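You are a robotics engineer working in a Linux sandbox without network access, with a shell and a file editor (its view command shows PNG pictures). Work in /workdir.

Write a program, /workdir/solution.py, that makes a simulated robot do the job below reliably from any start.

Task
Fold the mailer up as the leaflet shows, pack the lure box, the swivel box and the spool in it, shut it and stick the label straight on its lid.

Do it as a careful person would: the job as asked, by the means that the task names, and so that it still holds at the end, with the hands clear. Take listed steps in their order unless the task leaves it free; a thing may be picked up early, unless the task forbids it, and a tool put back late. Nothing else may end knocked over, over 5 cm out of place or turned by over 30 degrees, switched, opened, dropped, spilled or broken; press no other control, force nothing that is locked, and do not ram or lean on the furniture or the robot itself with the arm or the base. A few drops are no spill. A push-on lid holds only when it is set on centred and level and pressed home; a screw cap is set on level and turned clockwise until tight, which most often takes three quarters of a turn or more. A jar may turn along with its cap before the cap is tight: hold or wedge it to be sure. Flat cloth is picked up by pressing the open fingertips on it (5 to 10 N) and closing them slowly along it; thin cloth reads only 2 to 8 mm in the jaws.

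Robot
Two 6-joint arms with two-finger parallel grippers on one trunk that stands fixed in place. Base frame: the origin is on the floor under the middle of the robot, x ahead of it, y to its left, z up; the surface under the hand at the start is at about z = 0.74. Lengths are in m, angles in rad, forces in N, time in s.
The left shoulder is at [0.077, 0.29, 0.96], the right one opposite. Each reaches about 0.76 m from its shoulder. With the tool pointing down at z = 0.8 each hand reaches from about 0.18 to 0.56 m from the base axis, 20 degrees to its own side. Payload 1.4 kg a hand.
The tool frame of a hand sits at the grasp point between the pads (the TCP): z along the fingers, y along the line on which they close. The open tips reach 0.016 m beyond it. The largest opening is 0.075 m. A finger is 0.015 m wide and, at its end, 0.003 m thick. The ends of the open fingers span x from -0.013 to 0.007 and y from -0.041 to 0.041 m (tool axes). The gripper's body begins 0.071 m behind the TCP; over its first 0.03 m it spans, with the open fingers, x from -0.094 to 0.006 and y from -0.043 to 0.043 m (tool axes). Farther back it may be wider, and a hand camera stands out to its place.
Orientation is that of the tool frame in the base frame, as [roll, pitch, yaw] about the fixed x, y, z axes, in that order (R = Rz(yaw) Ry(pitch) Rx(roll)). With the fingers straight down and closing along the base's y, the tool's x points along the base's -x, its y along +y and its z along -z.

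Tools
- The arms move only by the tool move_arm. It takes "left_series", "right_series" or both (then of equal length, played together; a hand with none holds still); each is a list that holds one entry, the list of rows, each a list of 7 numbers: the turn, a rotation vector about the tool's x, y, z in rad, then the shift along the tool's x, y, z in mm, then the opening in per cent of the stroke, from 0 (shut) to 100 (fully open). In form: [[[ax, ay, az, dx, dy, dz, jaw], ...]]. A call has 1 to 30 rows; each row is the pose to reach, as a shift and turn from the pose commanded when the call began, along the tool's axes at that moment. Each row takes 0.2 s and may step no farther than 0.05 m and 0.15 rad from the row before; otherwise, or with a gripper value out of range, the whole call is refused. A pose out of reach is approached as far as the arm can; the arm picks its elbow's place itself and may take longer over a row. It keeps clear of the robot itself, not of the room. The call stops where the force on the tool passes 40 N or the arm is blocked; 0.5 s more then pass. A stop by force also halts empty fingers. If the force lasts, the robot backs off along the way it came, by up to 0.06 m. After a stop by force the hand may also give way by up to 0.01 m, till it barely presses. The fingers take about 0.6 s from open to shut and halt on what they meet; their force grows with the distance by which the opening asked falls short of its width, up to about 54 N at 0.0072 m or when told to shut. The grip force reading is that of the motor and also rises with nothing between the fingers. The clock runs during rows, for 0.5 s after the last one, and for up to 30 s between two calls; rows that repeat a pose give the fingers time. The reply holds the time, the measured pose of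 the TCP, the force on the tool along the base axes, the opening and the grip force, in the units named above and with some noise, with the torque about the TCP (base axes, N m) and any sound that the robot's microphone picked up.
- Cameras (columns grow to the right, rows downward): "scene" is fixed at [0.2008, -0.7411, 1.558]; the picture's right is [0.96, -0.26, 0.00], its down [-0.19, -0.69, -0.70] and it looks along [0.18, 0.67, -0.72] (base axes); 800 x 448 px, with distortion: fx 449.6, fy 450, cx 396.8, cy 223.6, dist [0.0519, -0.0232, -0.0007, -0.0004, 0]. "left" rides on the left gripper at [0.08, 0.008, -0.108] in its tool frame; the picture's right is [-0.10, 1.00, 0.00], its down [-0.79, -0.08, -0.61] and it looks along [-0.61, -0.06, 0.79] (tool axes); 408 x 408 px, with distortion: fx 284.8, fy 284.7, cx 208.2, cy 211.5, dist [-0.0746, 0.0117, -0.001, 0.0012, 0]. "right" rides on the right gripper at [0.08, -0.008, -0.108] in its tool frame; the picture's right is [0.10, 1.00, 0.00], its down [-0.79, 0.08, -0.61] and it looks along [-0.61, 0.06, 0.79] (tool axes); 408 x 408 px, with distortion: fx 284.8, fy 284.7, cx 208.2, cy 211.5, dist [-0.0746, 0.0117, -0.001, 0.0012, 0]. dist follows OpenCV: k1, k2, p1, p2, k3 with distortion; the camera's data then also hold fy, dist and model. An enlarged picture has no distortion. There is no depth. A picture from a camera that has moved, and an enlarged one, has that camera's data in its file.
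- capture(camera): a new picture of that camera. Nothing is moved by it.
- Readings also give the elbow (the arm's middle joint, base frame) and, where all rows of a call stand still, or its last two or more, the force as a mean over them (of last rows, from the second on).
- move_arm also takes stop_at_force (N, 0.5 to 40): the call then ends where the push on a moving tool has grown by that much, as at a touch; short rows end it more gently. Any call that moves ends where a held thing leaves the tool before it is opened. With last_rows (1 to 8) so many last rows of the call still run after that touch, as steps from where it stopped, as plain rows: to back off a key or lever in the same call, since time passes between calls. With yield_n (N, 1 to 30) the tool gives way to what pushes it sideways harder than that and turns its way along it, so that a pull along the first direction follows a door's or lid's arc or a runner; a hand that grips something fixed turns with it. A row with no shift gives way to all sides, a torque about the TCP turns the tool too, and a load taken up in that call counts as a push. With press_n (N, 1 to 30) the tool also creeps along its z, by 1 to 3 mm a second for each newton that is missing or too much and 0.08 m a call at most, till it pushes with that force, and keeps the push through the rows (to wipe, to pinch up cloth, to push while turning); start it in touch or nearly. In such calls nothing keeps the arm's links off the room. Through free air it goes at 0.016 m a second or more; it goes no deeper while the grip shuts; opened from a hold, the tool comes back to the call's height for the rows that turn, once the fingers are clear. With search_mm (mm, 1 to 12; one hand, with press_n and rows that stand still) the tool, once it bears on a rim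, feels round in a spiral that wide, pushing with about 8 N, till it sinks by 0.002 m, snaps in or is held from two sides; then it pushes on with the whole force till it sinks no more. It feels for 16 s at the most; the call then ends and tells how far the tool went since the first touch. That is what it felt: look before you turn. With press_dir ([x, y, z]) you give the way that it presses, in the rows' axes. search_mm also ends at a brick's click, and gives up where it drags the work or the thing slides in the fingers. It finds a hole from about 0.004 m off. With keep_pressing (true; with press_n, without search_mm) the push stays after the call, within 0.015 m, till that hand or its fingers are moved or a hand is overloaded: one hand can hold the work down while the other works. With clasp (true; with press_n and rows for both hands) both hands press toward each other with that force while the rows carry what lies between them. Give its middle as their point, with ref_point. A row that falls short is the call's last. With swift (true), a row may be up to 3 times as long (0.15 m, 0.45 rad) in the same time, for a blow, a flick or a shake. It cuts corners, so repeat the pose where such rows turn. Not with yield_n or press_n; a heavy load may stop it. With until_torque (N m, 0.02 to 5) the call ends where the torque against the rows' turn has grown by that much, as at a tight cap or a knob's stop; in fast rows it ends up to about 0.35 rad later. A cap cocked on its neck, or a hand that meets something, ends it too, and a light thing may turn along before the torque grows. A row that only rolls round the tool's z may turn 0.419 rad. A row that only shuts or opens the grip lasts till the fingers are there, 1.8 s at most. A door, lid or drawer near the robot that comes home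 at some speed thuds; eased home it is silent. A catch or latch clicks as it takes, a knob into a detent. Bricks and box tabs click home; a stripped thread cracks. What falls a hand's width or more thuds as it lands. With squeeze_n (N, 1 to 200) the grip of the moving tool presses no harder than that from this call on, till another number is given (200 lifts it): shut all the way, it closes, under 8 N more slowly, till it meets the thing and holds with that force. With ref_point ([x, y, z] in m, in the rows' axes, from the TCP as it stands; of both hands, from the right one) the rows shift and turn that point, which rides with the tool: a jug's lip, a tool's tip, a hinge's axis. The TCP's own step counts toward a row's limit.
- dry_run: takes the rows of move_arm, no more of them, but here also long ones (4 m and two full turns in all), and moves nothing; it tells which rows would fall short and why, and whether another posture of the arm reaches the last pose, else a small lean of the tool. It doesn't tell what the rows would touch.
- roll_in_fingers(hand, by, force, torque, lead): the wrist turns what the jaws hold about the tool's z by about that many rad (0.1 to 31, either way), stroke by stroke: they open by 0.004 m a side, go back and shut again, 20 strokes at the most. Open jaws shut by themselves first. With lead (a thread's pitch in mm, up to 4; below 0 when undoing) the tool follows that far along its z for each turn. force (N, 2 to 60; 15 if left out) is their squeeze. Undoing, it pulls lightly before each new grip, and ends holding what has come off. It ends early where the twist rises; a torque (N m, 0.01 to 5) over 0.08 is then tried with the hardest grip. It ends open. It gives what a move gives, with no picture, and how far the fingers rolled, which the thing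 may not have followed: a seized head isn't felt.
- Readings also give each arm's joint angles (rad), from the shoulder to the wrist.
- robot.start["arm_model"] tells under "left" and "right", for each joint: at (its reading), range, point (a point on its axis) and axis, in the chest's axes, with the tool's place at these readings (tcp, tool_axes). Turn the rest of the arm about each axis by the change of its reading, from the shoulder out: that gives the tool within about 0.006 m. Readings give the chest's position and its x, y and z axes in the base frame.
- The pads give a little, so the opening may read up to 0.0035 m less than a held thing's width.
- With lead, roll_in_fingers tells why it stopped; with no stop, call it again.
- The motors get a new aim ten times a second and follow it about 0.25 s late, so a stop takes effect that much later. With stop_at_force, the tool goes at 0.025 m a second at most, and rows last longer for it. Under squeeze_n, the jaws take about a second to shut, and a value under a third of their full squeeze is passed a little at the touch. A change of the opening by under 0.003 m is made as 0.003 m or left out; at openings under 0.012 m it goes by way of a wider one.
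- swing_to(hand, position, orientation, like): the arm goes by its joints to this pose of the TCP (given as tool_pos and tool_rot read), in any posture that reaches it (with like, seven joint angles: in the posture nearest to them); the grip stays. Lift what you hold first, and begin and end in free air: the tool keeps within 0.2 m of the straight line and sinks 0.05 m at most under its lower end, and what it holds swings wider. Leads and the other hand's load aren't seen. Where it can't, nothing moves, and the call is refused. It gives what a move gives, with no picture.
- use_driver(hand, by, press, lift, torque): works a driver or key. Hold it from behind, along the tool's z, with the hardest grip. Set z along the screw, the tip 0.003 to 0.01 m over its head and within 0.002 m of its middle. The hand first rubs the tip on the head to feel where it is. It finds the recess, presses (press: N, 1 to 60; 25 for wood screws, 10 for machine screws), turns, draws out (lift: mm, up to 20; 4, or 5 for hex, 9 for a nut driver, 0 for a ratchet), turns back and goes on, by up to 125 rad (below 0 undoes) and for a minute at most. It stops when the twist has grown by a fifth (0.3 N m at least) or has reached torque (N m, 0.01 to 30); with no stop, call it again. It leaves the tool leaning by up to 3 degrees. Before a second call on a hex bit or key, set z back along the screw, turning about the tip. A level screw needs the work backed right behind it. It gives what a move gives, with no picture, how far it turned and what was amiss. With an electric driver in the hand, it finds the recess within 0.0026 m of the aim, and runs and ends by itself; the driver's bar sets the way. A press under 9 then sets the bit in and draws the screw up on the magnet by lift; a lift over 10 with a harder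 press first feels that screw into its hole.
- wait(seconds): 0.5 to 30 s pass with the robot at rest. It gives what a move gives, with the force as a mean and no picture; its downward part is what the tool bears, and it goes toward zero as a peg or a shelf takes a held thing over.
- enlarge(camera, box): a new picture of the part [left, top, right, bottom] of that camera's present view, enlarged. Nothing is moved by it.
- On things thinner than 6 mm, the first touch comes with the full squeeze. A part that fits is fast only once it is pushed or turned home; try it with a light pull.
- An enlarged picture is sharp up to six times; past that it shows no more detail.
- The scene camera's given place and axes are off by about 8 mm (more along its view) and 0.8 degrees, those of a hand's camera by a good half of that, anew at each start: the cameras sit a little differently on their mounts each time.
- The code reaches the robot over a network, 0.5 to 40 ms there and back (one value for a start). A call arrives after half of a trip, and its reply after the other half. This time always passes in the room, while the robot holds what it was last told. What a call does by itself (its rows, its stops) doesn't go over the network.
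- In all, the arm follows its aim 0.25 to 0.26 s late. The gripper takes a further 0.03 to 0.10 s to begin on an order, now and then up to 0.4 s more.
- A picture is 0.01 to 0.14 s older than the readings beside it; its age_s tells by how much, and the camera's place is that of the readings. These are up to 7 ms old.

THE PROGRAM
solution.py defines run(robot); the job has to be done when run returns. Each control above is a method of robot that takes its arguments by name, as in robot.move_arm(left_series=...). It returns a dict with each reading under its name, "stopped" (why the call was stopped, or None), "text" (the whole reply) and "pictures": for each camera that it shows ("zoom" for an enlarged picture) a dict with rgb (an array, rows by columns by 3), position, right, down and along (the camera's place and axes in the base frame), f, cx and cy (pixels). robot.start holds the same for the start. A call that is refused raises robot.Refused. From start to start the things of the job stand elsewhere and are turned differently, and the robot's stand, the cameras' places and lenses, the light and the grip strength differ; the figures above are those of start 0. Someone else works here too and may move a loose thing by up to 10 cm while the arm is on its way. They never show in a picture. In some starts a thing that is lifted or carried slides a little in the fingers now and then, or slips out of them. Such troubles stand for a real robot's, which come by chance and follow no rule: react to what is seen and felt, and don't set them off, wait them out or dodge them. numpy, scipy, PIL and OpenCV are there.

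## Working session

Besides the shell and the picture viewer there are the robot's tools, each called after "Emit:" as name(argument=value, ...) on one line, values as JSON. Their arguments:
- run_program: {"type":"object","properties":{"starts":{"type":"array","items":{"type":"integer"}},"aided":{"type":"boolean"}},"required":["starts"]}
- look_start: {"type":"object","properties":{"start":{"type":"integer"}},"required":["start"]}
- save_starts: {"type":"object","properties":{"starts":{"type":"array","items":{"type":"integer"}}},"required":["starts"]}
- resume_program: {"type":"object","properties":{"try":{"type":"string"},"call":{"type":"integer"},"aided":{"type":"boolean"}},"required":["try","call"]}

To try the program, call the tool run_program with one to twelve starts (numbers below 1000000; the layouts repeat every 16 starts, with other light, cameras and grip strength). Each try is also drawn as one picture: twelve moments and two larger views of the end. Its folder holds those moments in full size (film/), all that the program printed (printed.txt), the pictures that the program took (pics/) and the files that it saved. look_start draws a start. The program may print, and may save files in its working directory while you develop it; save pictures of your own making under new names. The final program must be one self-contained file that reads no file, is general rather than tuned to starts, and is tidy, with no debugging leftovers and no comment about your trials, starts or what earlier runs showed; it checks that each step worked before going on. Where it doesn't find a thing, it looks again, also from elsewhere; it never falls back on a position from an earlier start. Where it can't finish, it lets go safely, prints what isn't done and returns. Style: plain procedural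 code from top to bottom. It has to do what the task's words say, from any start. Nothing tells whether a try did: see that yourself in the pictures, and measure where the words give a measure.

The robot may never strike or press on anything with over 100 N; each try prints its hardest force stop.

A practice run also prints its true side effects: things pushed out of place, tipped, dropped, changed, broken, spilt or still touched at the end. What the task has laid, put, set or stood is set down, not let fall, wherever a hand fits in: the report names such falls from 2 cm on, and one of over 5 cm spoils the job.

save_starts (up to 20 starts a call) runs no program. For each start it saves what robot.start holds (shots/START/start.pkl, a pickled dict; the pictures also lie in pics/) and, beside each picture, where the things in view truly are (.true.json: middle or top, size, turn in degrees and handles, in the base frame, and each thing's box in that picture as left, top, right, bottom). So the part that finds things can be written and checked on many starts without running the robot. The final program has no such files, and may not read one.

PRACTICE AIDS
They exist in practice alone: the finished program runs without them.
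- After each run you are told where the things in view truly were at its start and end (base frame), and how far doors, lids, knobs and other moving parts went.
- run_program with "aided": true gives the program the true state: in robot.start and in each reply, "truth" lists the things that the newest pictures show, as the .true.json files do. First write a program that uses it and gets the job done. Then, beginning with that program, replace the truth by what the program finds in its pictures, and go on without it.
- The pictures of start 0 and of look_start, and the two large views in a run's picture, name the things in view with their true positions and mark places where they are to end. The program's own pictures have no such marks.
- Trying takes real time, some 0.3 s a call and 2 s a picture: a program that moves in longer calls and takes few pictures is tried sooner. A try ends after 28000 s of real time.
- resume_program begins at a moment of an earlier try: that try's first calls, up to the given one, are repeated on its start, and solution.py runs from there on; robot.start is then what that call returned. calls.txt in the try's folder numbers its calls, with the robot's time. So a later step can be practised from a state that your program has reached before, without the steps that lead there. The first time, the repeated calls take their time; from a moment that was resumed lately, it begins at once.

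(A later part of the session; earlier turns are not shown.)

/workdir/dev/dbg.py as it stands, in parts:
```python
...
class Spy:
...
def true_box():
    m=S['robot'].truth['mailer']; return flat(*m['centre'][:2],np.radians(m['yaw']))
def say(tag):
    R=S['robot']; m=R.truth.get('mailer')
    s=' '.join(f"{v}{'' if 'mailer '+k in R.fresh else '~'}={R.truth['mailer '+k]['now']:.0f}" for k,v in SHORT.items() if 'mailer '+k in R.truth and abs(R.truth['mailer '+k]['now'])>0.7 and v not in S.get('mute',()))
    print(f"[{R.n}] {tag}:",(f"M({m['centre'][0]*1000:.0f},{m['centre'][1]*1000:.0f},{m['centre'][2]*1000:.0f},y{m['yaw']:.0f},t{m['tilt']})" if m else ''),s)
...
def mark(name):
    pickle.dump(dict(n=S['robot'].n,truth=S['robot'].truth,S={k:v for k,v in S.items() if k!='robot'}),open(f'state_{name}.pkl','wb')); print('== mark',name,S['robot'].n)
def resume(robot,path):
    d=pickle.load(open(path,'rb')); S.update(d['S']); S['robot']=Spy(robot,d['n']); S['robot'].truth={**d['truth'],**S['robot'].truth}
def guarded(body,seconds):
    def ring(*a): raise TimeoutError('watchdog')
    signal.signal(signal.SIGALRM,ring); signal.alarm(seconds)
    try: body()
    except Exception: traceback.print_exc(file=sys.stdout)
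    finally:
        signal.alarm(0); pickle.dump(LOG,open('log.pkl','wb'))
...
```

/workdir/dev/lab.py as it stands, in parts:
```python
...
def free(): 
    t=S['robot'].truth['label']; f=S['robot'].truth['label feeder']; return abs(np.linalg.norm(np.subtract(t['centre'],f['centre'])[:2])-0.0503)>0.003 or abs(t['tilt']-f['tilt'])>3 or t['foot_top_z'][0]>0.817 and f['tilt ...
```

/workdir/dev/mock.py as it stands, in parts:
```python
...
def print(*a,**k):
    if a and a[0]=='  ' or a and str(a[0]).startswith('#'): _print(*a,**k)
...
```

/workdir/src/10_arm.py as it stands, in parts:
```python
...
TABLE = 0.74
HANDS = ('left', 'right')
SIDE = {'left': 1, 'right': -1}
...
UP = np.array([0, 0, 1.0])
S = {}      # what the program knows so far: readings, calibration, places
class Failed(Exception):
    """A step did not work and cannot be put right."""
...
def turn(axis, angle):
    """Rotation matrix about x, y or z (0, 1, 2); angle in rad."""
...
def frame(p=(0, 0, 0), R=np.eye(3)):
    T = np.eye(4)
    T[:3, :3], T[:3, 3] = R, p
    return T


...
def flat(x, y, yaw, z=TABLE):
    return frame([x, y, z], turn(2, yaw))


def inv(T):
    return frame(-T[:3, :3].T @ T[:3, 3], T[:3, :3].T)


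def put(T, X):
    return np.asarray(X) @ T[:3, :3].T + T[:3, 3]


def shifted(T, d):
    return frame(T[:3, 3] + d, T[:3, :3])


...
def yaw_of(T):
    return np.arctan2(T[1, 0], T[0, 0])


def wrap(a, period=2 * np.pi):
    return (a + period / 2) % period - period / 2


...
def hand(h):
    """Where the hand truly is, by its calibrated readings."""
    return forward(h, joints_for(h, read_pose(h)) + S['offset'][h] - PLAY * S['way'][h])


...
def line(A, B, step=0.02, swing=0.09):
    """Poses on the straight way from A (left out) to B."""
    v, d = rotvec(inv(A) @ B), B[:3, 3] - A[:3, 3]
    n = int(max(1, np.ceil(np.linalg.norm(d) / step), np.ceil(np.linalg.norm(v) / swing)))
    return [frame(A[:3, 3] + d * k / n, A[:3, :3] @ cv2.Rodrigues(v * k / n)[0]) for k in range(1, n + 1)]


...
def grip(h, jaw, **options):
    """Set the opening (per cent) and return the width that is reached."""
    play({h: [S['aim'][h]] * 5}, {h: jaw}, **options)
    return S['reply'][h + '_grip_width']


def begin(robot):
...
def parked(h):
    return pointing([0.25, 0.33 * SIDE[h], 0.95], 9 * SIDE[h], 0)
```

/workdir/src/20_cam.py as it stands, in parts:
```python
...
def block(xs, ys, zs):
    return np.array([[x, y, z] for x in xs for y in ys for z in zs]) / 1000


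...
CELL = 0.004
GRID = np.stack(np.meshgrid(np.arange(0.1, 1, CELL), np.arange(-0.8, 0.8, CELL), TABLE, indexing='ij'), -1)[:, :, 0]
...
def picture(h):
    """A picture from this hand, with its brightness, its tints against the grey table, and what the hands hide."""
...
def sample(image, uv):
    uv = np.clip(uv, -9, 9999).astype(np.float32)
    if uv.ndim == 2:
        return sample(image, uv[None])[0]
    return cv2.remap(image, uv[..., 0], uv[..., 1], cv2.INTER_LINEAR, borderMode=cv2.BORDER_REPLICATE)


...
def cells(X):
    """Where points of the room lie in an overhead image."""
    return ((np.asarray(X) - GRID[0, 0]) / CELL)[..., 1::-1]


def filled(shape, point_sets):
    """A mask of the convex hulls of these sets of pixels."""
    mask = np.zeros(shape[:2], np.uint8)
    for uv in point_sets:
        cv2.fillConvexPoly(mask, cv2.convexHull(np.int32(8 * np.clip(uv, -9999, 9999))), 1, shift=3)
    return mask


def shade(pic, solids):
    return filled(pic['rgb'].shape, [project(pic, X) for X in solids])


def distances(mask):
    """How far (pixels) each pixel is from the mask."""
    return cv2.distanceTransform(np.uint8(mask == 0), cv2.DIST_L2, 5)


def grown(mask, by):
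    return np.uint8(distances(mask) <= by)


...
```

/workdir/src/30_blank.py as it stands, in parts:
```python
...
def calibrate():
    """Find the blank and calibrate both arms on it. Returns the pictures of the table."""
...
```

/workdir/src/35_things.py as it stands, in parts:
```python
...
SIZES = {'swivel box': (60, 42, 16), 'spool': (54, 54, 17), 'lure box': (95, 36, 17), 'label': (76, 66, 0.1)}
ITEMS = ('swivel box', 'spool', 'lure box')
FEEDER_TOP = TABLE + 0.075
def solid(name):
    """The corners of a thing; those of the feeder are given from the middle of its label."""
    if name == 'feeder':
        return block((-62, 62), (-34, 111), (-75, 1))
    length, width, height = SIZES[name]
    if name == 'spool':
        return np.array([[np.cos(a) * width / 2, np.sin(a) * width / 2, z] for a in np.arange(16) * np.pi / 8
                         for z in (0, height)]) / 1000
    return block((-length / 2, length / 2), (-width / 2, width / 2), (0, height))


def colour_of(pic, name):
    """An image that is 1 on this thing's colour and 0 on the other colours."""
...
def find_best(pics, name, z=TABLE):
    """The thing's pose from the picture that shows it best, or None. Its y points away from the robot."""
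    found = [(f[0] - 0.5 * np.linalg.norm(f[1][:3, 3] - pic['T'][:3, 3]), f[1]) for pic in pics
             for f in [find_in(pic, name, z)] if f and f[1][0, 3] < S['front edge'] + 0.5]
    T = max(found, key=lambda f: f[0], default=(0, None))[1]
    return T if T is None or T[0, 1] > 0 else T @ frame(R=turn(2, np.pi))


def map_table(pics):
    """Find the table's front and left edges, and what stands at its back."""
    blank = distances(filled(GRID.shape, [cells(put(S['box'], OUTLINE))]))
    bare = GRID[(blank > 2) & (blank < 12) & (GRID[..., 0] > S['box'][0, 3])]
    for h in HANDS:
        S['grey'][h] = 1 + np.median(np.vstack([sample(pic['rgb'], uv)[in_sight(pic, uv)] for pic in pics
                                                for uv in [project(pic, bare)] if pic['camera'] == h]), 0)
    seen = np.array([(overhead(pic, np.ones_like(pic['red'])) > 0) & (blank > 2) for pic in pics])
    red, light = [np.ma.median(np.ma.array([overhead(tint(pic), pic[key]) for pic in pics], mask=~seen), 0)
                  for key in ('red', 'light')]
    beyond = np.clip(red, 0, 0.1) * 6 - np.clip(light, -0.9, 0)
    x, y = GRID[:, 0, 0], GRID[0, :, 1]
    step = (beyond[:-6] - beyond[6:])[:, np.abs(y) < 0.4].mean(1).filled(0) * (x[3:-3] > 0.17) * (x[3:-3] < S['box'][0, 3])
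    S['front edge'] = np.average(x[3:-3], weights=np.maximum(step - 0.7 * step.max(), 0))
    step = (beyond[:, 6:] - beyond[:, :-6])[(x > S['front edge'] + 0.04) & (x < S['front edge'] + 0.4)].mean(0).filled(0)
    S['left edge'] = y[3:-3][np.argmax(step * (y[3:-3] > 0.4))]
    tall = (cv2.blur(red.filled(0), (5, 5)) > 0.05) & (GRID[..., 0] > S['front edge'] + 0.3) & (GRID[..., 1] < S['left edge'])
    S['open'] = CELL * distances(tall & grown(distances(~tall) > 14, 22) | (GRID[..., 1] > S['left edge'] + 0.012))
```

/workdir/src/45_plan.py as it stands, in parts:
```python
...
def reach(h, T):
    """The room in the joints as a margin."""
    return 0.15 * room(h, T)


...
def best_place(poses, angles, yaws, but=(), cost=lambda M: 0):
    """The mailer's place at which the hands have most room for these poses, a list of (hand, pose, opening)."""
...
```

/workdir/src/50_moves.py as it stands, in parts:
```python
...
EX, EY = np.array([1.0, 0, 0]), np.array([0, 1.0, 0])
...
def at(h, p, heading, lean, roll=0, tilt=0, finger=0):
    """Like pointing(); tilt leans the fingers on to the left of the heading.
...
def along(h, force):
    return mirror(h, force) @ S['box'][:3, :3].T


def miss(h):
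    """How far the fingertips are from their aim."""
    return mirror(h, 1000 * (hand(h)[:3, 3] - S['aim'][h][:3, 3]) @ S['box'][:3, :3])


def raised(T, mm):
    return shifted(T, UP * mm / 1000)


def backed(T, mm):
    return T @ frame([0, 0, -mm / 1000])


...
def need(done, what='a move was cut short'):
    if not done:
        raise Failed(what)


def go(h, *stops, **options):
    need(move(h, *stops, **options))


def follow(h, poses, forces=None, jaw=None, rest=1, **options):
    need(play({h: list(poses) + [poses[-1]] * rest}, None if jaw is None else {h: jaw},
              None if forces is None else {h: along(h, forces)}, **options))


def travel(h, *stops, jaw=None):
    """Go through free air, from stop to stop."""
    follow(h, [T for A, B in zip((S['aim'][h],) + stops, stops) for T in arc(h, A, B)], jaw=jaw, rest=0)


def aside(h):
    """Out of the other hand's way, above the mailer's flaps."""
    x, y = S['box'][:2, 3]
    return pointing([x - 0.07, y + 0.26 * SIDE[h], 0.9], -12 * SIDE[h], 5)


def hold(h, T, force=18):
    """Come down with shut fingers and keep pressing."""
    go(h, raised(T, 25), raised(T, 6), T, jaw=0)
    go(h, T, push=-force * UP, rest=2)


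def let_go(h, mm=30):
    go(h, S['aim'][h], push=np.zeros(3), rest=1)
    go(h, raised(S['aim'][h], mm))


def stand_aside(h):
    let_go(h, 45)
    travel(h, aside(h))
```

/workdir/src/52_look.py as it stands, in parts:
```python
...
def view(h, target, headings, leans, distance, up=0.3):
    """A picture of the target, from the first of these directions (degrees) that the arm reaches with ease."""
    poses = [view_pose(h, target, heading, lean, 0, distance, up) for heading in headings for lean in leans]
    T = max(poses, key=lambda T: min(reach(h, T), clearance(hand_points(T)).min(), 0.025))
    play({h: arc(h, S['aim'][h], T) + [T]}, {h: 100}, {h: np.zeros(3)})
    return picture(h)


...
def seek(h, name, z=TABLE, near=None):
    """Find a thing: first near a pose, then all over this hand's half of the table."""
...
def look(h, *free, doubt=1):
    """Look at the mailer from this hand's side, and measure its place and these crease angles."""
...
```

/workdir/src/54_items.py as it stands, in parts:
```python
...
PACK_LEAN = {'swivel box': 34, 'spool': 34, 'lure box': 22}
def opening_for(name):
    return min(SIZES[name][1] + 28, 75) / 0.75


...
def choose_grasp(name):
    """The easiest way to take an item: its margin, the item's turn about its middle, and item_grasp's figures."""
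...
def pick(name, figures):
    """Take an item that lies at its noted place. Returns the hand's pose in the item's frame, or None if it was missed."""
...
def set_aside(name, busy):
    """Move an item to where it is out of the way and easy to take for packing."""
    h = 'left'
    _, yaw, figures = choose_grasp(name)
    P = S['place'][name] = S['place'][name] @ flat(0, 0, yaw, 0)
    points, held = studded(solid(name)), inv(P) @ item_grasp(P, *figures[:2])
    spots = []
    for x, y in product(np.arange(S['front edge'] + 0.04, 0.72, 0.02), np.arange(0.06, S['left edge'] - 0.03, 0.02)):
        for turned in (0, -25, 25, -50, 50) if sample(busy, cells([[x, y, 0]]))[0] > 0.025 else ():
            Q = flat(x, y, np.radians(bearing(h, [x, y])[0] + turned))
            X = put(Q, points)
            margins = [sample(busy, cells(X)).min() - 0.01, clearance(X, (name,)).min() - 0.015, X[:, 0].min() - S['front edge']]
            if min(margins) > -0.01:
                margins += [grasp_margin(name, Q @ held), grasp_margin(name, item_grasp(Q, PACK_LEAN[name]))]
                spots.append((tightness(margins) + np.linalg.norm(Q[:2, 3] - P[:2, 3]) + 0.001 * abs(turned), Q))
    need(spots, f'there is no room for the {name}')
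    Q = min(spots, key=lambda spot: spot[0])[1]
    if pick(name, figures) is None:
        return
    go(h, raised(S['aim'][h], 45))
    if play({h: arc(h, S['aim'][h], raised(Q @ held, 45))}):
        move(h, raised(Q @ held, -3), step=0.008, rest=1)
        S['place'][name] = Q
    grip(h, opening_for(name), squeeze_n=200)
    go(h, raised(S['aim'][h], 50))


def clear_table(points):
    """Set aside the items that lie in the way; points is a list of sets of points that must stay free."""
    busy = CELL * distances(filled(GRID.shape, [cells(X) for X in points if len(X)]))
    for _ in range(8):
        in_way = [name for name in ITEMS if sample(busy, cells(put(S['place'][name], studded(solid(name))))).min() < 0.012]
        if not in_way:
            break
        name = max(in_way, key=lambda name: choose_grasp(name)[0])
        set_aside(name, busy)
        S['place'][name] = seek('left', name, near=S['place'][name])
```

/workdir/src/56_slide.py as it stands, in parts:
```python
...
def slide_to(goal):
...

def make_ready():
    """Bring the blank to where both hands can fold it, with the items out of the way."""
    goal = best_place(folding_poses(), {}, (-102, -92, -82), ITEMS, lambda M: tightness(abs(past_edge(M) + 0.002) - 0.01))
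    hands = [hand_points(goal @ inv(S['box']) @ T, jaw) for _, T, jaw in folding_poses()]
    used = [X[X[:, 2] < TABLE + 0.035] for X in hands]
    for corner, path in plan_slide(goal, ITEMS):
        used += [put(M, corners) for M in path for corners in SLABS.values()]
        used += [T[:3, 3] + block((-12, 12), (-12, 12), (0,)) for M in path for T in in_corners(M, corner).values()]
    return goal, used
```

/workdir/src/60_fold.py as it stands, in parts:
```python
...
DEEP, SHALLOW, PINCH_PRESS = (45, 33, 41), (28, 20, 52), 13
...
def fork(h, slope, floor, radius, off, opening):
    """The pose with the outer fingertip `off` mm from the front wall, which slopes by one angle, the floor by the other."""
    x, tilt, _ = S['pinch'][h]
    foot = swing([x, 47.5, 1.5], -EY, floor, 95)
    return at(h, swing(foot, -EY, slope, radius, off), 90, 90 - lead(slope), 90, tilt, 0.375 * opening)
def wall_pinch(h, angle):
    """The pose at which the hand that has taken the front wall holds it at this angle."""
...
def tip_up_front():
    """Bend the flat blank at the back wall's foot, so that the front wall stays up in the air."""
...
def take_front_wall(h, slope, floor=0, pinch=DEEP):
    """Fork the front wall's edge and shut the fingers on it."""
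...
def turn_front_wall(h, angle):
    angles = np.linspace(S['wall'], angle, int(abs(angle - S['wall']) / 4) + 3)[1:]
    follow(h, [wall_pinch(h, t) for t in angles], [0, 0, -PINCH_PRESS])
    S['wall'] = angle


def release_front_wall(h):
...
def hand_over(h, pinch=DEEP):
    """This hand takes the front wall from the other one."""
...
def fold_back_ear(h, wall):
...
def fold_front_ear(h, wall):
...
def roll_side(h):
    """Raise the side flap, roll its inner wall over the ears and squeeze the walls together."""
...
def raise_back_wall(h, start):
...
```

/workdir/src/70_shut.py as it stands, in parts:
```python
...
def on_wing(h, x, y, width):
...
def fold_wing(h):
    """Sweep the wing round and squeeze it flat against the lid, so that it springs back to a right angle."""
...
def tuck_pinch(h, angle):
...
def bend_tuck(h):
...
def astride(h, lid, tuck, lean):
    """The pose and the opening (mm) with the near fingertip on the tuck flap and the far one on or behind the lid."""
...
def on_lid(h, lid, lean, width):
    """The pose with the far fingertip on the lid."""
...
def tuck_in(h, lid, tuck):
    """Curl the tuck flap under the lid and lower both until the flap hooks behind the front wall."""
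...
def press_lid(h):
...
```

View /workdir/v/mos.png

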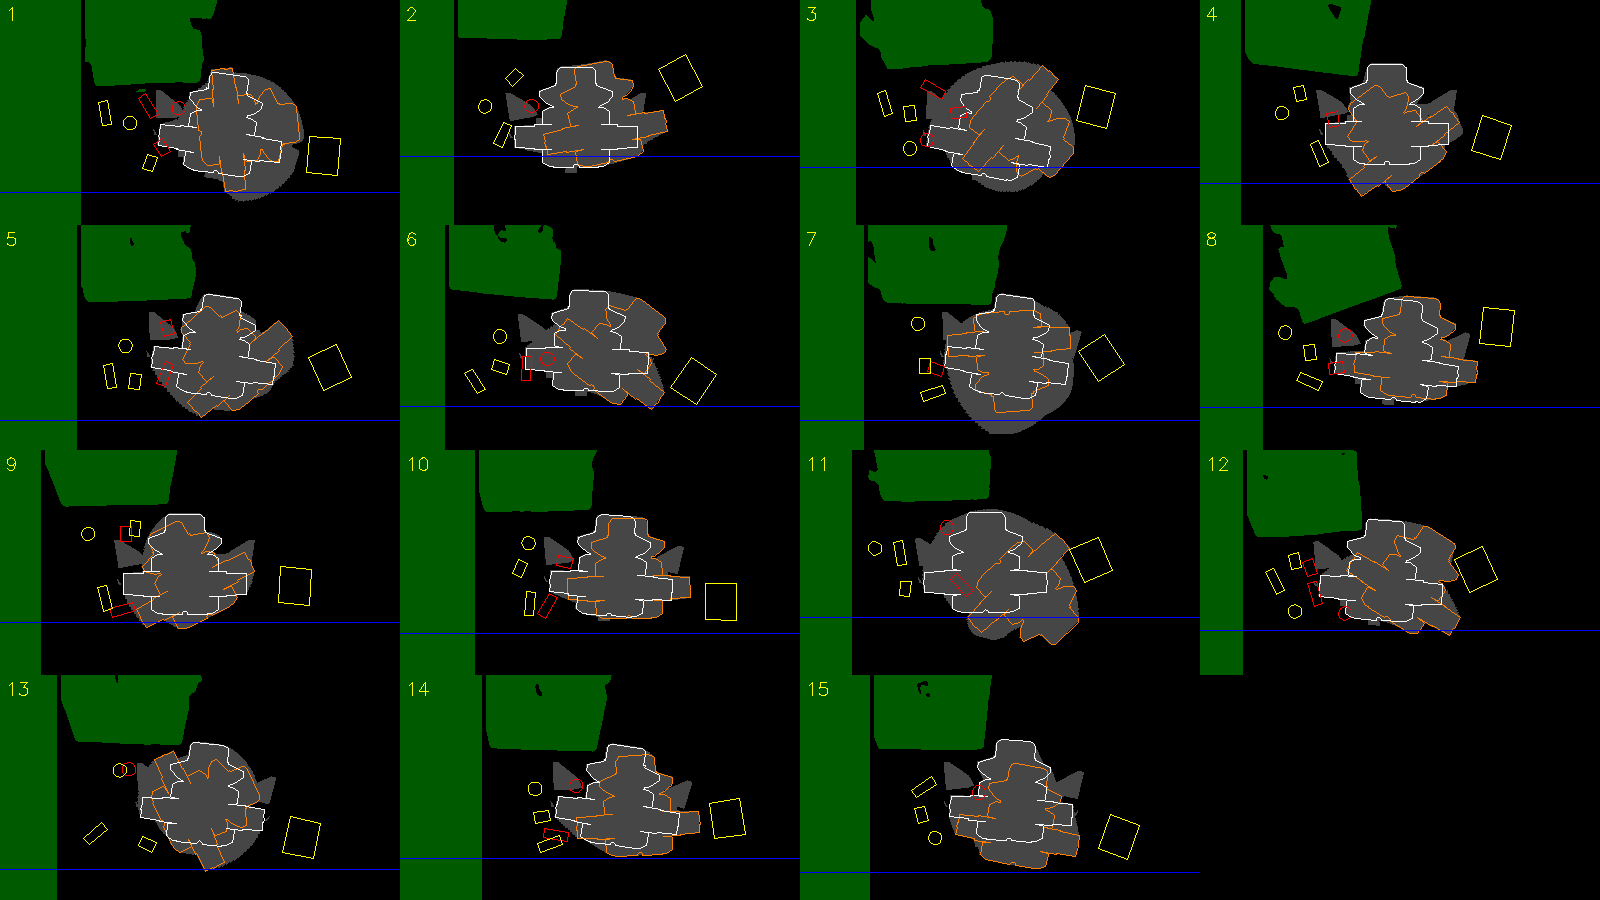

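```bash
cd /workdir && python3 - <<'E'
p='src/35_things.py'; s=open(p).read()
s=s.replace('''    if name == 'feeder':
        return block((-62, 62), (-34, 111), (-75, 1))
''','''    if name == 'feeder':
        return block((-62, 62), (-34, 111), (-75, 1))
    if name == 'open mailer':
        return block((-148, 148), (-50, 55), (0, 235))
''')
s=s.replace('''"""Find the table's front and left edges, and what stands at its back."""''','''"""Find the table's front and left edges, the items, and what stands at the table's back."""''')
s=s.replace('''    tall = (cv2.blur(red.filled(0), (5, 5)) > 0.05) & (GRID[..., 0] > S['front edge'] + 0.3) & (GRID[..., 1] < S['left edge'])
''','''    found = {name: find_best(pics, name) for name in ITEMS}
    found['feeder'] = find_best([pic for pic in pics if pic['camera'] == 'right'], 'label', FEEDER_TOP)
    S['place'] = {name: T for name, T in found.items() if T is not None}
    things = grown(filled(GRID.shape, [cells(put(T, solid(name))) for name, T in S['place'].items()]), 7)
    tall = (cv2.blur(red.filled(0), (5, 5)) > 0.05) & (things == 0)
    tall &= (GRID[..., 0] > S['front edge'] + 0.3) & (GRID[..., 1] < S['left edge'])
''')
open(p,'w').write(s)

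p='src/54_items.py'; s=open(p).read()
s=s.replace("def clear_table(points):","""def distances_from(point_sets):
    return CELL * distances(filled(GRID.shape, [cells(X) for X in point_sets if len(X)]))


def clear_table(busy):""").replace('''    """Set aside the items that lie in the way; points is a list of sets of points that must stay free."""
    busy = CELL * distances(filled(GRID.shape, [cells(X) for X in points if len(X)]))
''','''    """Set aside the items that lie in the way; busy holds the distances from the space that must stay free."""
''').replace(".min() < 0.012]",".min() < 0.014]").replace("sample(busy, cells(X)).min() - 0.01,","sample(busy, cells(X)).min() - 0.012,")
open(p,'w').write(s)

p='src/56_slide.py'; s=open(p).read()
s=s.replace("def make_ready():","def make_ready(overview):").replace('''    goal = best_place(folding''','''    map_table(overview)
    for name in ITEMS:
        if name not in S['place']:
            S['place'][name] = seek('left', name)
    if 'feeder' not in S['place']:
        S['place']['feeder'] = seek('right', 'label', FEEDER_TOP)
        travel('right', parked('right'))
    goal = best_place(folding''').replace('''    return goal, used
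''','''    print('goal', goal[:2, 3] * 1000, np.degrees(yaw_of(goal)), S['front edge'], S['left edge'])
    clear_table(distances_from(used))
    travel('left', aside('left'))
    look('right', doubt=2)
    mark('cleared')
    slide_to(goal)
''')
open(p,'w').write(s)

p='src/60_fold.py'; s=open(p).read()
s=s.replace("    S['wall'] = angle\n","    S['wall'] = S['angles']['front'] = angle\n")
s+='''

def fold_ears(h):
    back, front = ('back ear', -SIDE[h]), ('front ear', -SIDE[h])
    wall, = look(h, 'back')
    todo = [back, front]
    for _ in range(3):
        if back in todo:
            fold_back_ear(h, wall)
            S['angles'][back] = 65
        if front in todo:
            fold_front_ear(h, S['wall'])
            S['angles'][front] = 90
        wall, *ears = look(h, 'back', back, front)
        todo = [name for name, angle, least in zip((back, front), ears, (45, 60)) if angle < least]
        if not todo:
            return
    raise Failed('an ear does not stay folded')


def fold_side(h):
    s = -SIDE[h]
    clicked = roll_side(h)
    S['angles'].update({('outer', s): 90, ('top', s): 83, ('inner', s): 97, ('front ear', s): 90})
    need(clicked, 'a side wall did not click home')


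def fold_up():
    tip_up_front()
    mark('V')
    take_front_wall('left', S['angles']['back'], S['angles']['back'])
    stand_aside('right')
    go('left', wall_pinch('left', S['wall']), push=-6 * UP, step=0.008, rest=1)
    S['tipped'], S['angles']['back'] = False, 30
    turn_front_wall('left', 82)
    mark('P')
    fold_ears('right')
    hand_over('right')
    mark('H1')
    fold_ears('left')
    turn_front_wall('right', 90)
    mark('E2')
    fold_side('left')
    look('left', 'back')
    hand_over('left')
    look('right', 'back')
    mark('H2')
    fold_side('right')
    raise_back_wall('right', *look('right', 'back'))
    S['angles'].update({'back': 90, ('back ear', -1): 90, ('back ear', 1): 90})
    release_front_wall('left')
    need(look('right', 'back')[0] > 80, 'the back wall does not stand')
    travel('right', aside('right'))
'''
open(p,'w').write(s)

p='src/70_shut.py'; s=open(p).read()
s+='''

def shift_mailer(h, poses, yaws):
    """This hand, which holds the front wall, slides the mailer to where there is most room for these poses."""
    grasp = inv(S['box']) @ S['aim'][h]
    poses = poses + [(h, S['aim'][h], 0), (h, backed(S['aim'][h], 55), 45)]
    goal = best_place(poses, S['angles'], yaws, cost=lambda M: 4 * np.linalg.norm(M[:2, 3] - S['box'][:2, 3]))
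    print('shift', goal[:2, 3] * 1000, np.degrees(yaw_of(goal)))
    go(h, S['aim'][h], push=np.zeros(3), rest=1)
    follow(h, [M @ grasp for M in line(S['box'], goal, 0.01, 0.05)])
    S['held'][h], S['box'] = goal @ inv(S['box']) @ S['held'][h], goal
    turn_front_wall(h, 90)


def shutting_poses():
    h = 'left'
    poses = [backed(tuck_pinch(h, 0), 65), tuck_pinch(h, 0), tuck_pinch(h, 75), raised(astride(h, 6, 25, 10)[0], 40),
             astride(h, 10, 120, 12)[0], on_lid(h, 92, 24, 75)]
    T = label_pinch(S['box'] @ LABEL_SPOT, 30, 40)
    return [(h, P, 80) for P in poses] + [('right', P, 20) for P in (T, raised(T, 80), backed(T, 40))]


def fold_wings():
    for h, holder, pinch in (('right', 'left', DEEP), ('left', 'right', SHALLOW)):
        wing = ('wing', -SIDE[h])
        look(holder, doubt=1.5)
        take_front_wall(holder, 90, 0, pinch)
        turn_front_wall(holder, 90)
        shift_mailer(holder, [(h, on_wing(h, *p), 50) for p in ((176, 64, 0), (100, 6, 45), (37, 34, 16))]
                     + [(h, fork(h, 90, 0, 96, -21, 55), 55)], (-96, -84))
        look(h, 'back')
        for _ in range(3):
            fold_wing(h)
            S['angles'][wing] = 88
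            if look(h, 'back', wing)[1] > 75:
                break
        travel(h, aside(h))
        if holder == 'right':
            mark('W')
            shift_mailer(holder, shutting_poses(), (-80, -68, -56))
        release_front_wall(holder)


def shut_lid():
    h = 'left'
    look(h, 'lid', doubt=1.5)
    bend_tuck(h)
    S['angles'].update(lid=6, tuck=35)
    lid, tuck = look(h, 'lid', 'tuck')
    mark('T')
    tuck_in(h, lid, tuck)
    press_lid(h)
    S['angles'].update({'lid': 90, 'tuck': 90, ('wing', -1): 90, ('wing', 1): 90})
    need(look(h, 'lid', doubt=1.5)[0] > 84, 'the lid is not shut')
'''
open(p,'w').write(s)
E
cat > src/65_pack.py <<'E'


# ---------------------------------------------------------------- packing

def packing_pose(name):
    """The two small items lie side by side on the floor, the lure box on top of them."""
    if name == 'lure box':
        return at('left', [0, 3, 32], 180, PACK_LEAN[name], 0, -7)
    return at('left', [31 if name == 'swivel box' else -28, 6, 17], 90, PACK_LEAN[name])


def is_packed(name):
    heading = np.degrees(yaw_of(S['box']))
    pic = view('left', put(S['box'], [0, -0.01, 0.02]), heading + np.array([15, 30, 45]), (6, 14), 0.43, 0.45)
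    inside = shade(pic, [put(S['box'], block((-80, 80), (-42, 42), (10, 35)))])
    area = np.sum((colour_of(pic, name) > 0.5) & (inside > 0))
    print('  packed', name, area)
    return area > 80


def carry_in(name):
    """Carry the item low, in front of the lid and its wings, over the side wall and down."""
    h, goal = 'left', packing_pose(name)
    over = raised(goal, 125 - 1000 * (goal[2, 3] - TABLE))
    gate = shifted(over, along(h, [0.26, -0.02, 0]))
    go(h, raised(S['aim'][h], 45))
    travel(h, raised(gate, -65))
    go(h, gate, shifted(over, along(h, [0, -0.02, 0])), raised(goal, 75), rest=1)
    go(h, goal, step=0.008, rest=1)
    grip(h, (SIZES[name][1] + 9) / 0.75, squeeze_n=200)
    go(h, raised(goal, 70), shifted(over, along(h, [0, -0.02, 0])), step=0.015)
    go(h, gate)


def pack(name):
    S['place']['open mailer'] = S['box']
    for _ in range(5):
        margin, yaw, figures = choose_grasp(name)
        if margin < 0.005 or figures[1:] != (0, 0) or abs(figures[0] - PACK_LEAN[name]) > 12:
            set_aside(name, distances_from([put(S['box'], block((-200, 200), (-200, 100), (0,)))]))
        else:
            S['place'][name] = S['place'][name] @ flat(0, 0, yaw, 0)
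            if pick(name, figures) is not None:
                try:
                    carry_in(name)
                except Failed:
                    grip('left', opening_for(name), squeeze_n=200)
                    go('left', raised(S['aim']['left'], 1000 * (TABLE + 0.14 - S['aim']['left'][2, 3])))
                if is_packed(name):
                    travel('left', aside('left'))
                    del S['place'][name], S['place']['open mailer']
                    return
        S['place'][name] = seek('left', name, near=S['place'][name])
    raise Failed(f'the {name} could not be packed')
E
cat > src/75_label.py <<'E'


# ---------------------------------------------------------------- the label

LABEL_SPOT = frame([0.012, 0, 0.0745])


def label_pinch(L, across, dip, z=7):
    """The right hand's pose with its fingers over and under the near edge of a label that lies at L."""
    R = turn(0, -np.radians(dip)) @ turn(2, np.radians(90 + across)) @ turn(1, -np.pi / 2) @ turn(2, -np.pi / 2)
    return L @ frame([0, -0.021, z / 1000], R @ np.diag([-1.0, 1, -1]))


def take_label():
    """Pinch the label's free edge and twist it off its backing. Returns the angles of the pinch."""
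    h = 'right'
    for _ in range(4):
        L = S['place']['feeder'] = seek(h, 'label', FEEDER_TOP, S['place']['feeder'])

        def ease(angles):
            T = label_pinch(L, *angles, 5)
            return (min(0.03, *(reach(h, P) for P in (T, backed(T, 40), raised(T, 60))))
                    - 0.0002 * (abs(angles[0] - 22) + 2 * angles[1]))

        angles = max(product(range(2, 63, 10), (35, 45, 55)), key=ease)
        T = label_pinch(L, *angles, 5)
        travel(h, raised(backed(T, 40), 40), jaw=35)
        go(h, backed(T, 28), rest=1)
        go(h, T, step=0.01, rest=1)
        width = grip(h, 0)
        print('  label', angles, width, miss(h)); snap2('pinch', h)
        if width < 0.001:
            T = frame(hand(h)[:3, 3], T[:3, :3])
            for twists in ((-3, -6, -8, -10, -12), (-8, -14, -17, -20)):
                follow(h, [frame(T[:3, 3], L[:3, :3] @ turn(1, np.radians(a)) @ L[:3, :3].T @ T[:3, :3])
                           for a in np.repeat(twists, 2)], [[0, 0, 1.5], [0, 0, 3]])
                go(h, raised(S['aim'][h], 12), step=0.004, push=np.zeros(3), rest=1)
                print('  twisted', miss(h)); snap2('twisted', h)
                if miss(h)[2] > -6:
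                    go(h, raised(T, 110))
                    snap2('up', h)
                    return angles
        go(h, T, push=np.zeros(3), jaw=35, rest=3)
        go(h, backed(T, 30), raised(backed(T, 40), 60))
    raise Failed('the label did not come off the feeder')


def see_label():
    """Where the label lies on the lid, in the mailer's frame, or None."""
    look('left')
    T = find_best([S['picture']], 'label', TABLE + 0.076)
    if T is None:
        return None
    T = inv(S['box']) @ T
    print('  label at', T[:3, 3] * 1000, np.degrees(wrap(yaw_of(T), np.pi)))
    return flat(*T[:2, 3], wrap(yaw_of(T), np.pi), LABEL_SPOT[2, 3])


def dab(h, x, y):
    T = at(h, [x, y, 75], 150, 25)
    follow(h, line(S['aim'][h], raised(T, 10)) + [raised(T, 4), T, T, T, T, raised(T, 4), raised(T, 10)],
           [[0, 0, 0]] * (len(line(S['aim'][h], raised(T, 10))) + 2) + [[0, 0, -8]] * 3 + [[0, 0, 0]], rest=0)


def stick_label():
    h = 'right'
    travel('left', aside('left'))
    angles = take_label()
    mark('L')
    T = label_pinch(S['box'] @ LABEL_SPOT, *angles)
    travel(h, raised(T, 105))
    for _ in range(3):
        go(h, raised(T, 14))
        go(h, T, step=0.004, rest=1)
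        seen = see_label()
        if seen is None or abs(yaw_of(seen)) < 0.02 and np.abs(seen - LABEL_SPOT)[:2, 3].max() < 0.005:
            break
        go(h, raised(T, 14), step=0.006)
        T = S['box'] @ LABEL_SPOT @ inv(S['box'] @ seen) @ T
    mark('D')
    spot = at('left', [-1000 * LABEL_SPOT[0, 3] + 4, 12, 75], 175, 40)
    travel('left', raised(spot, 50), jaw=0)
    hold('left', spot, 8)
    T = shifted(T, 0.007 * T[:3, 1] * np.sign(T[2, 1]))
    follow(h, [T] * 4, jaw=19)
    go(h, shifted(T, along(h, -0.038 * EY)), step=0.004)
    go(h, raised(backed(S['aim'][h], 20), 60))
    travel(h, aside(h))
    let_go('left', 14)
    for y, x in product((22, 0, -22), (-25, 0, 25)):
        dab('left', x - 1000 * LABEL_SPOT[0, 3], y)
    go('left', raised(S['aim']['left'], 50))
    seen = see_label()
    need(seen is not None and abs(yaw_of(seen)) < 0.1, 'the label is not straight on the lid')
E
python3 - <<'E'
p='/workdir/src/52_look.py'; s=open(p).read()
s=s.replace("    return picture(h)\n","    S['picture'] = picture(h)\n    return S['picture']\n")
open(p,'w').write(s)
E
cat >> dev/dbg.py <<'E'
def snap2(name,h):
    p=picture(h); cv2.imwrite(f"s{S['robot'].n:03d}_{name}.jpg",p['rgb'][...,::-1])
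def stages(robot,first=None,last=None,path=None):
    def cal():
        S['overview']=calibrate()
        if 'mailer' in S['robot'].truth: S['C']=S['box']@inv(true_box())
    def ready(): make_ready(S.pop('overview'))
    def packing():
        for n in ITEMS: pack(n)
    def end():
        for h in HANDS: travel(h,parked(h))
    steps=[('cal',cal),('ready',ready),('fold',fold_up),('pack',packing),('wings',fold_wings),('shut',shut_lid),('label',stick_label),('end',end)]
    names=[n for n,_ in steps]
    def body():
        resume(robot,path) if path else begin(Spy(robot))
        for n,f in steps[names.index(first or 'cal'):names.index(last or 'end')+1]:
            try: f()
            except Failed as e:
                print('FAILED',n,e,[f'{x.name}:{x.lineno}' for x in traceback.extract_tb(e.__traceback__)[1:]]); snap2('fail','left'); snap2('fail','right'); say('fail'); return
            mark(n)
    guarded(body,2400)
E
sed -i "s/print('== mark',name,S\['robot'\].n)/print('==',name,S['robot'].n,round(S['reply']['time']))/" dev/dbg.py
cat > dev/e40.py <<'E'
def run(robot): stages(robot)
E
dev/mk.sh dev/e40.py; grep -n "see(\|print(" src/[5-7]*.py | wc -l
```

```text
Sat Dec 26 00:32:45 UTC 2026
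21
```

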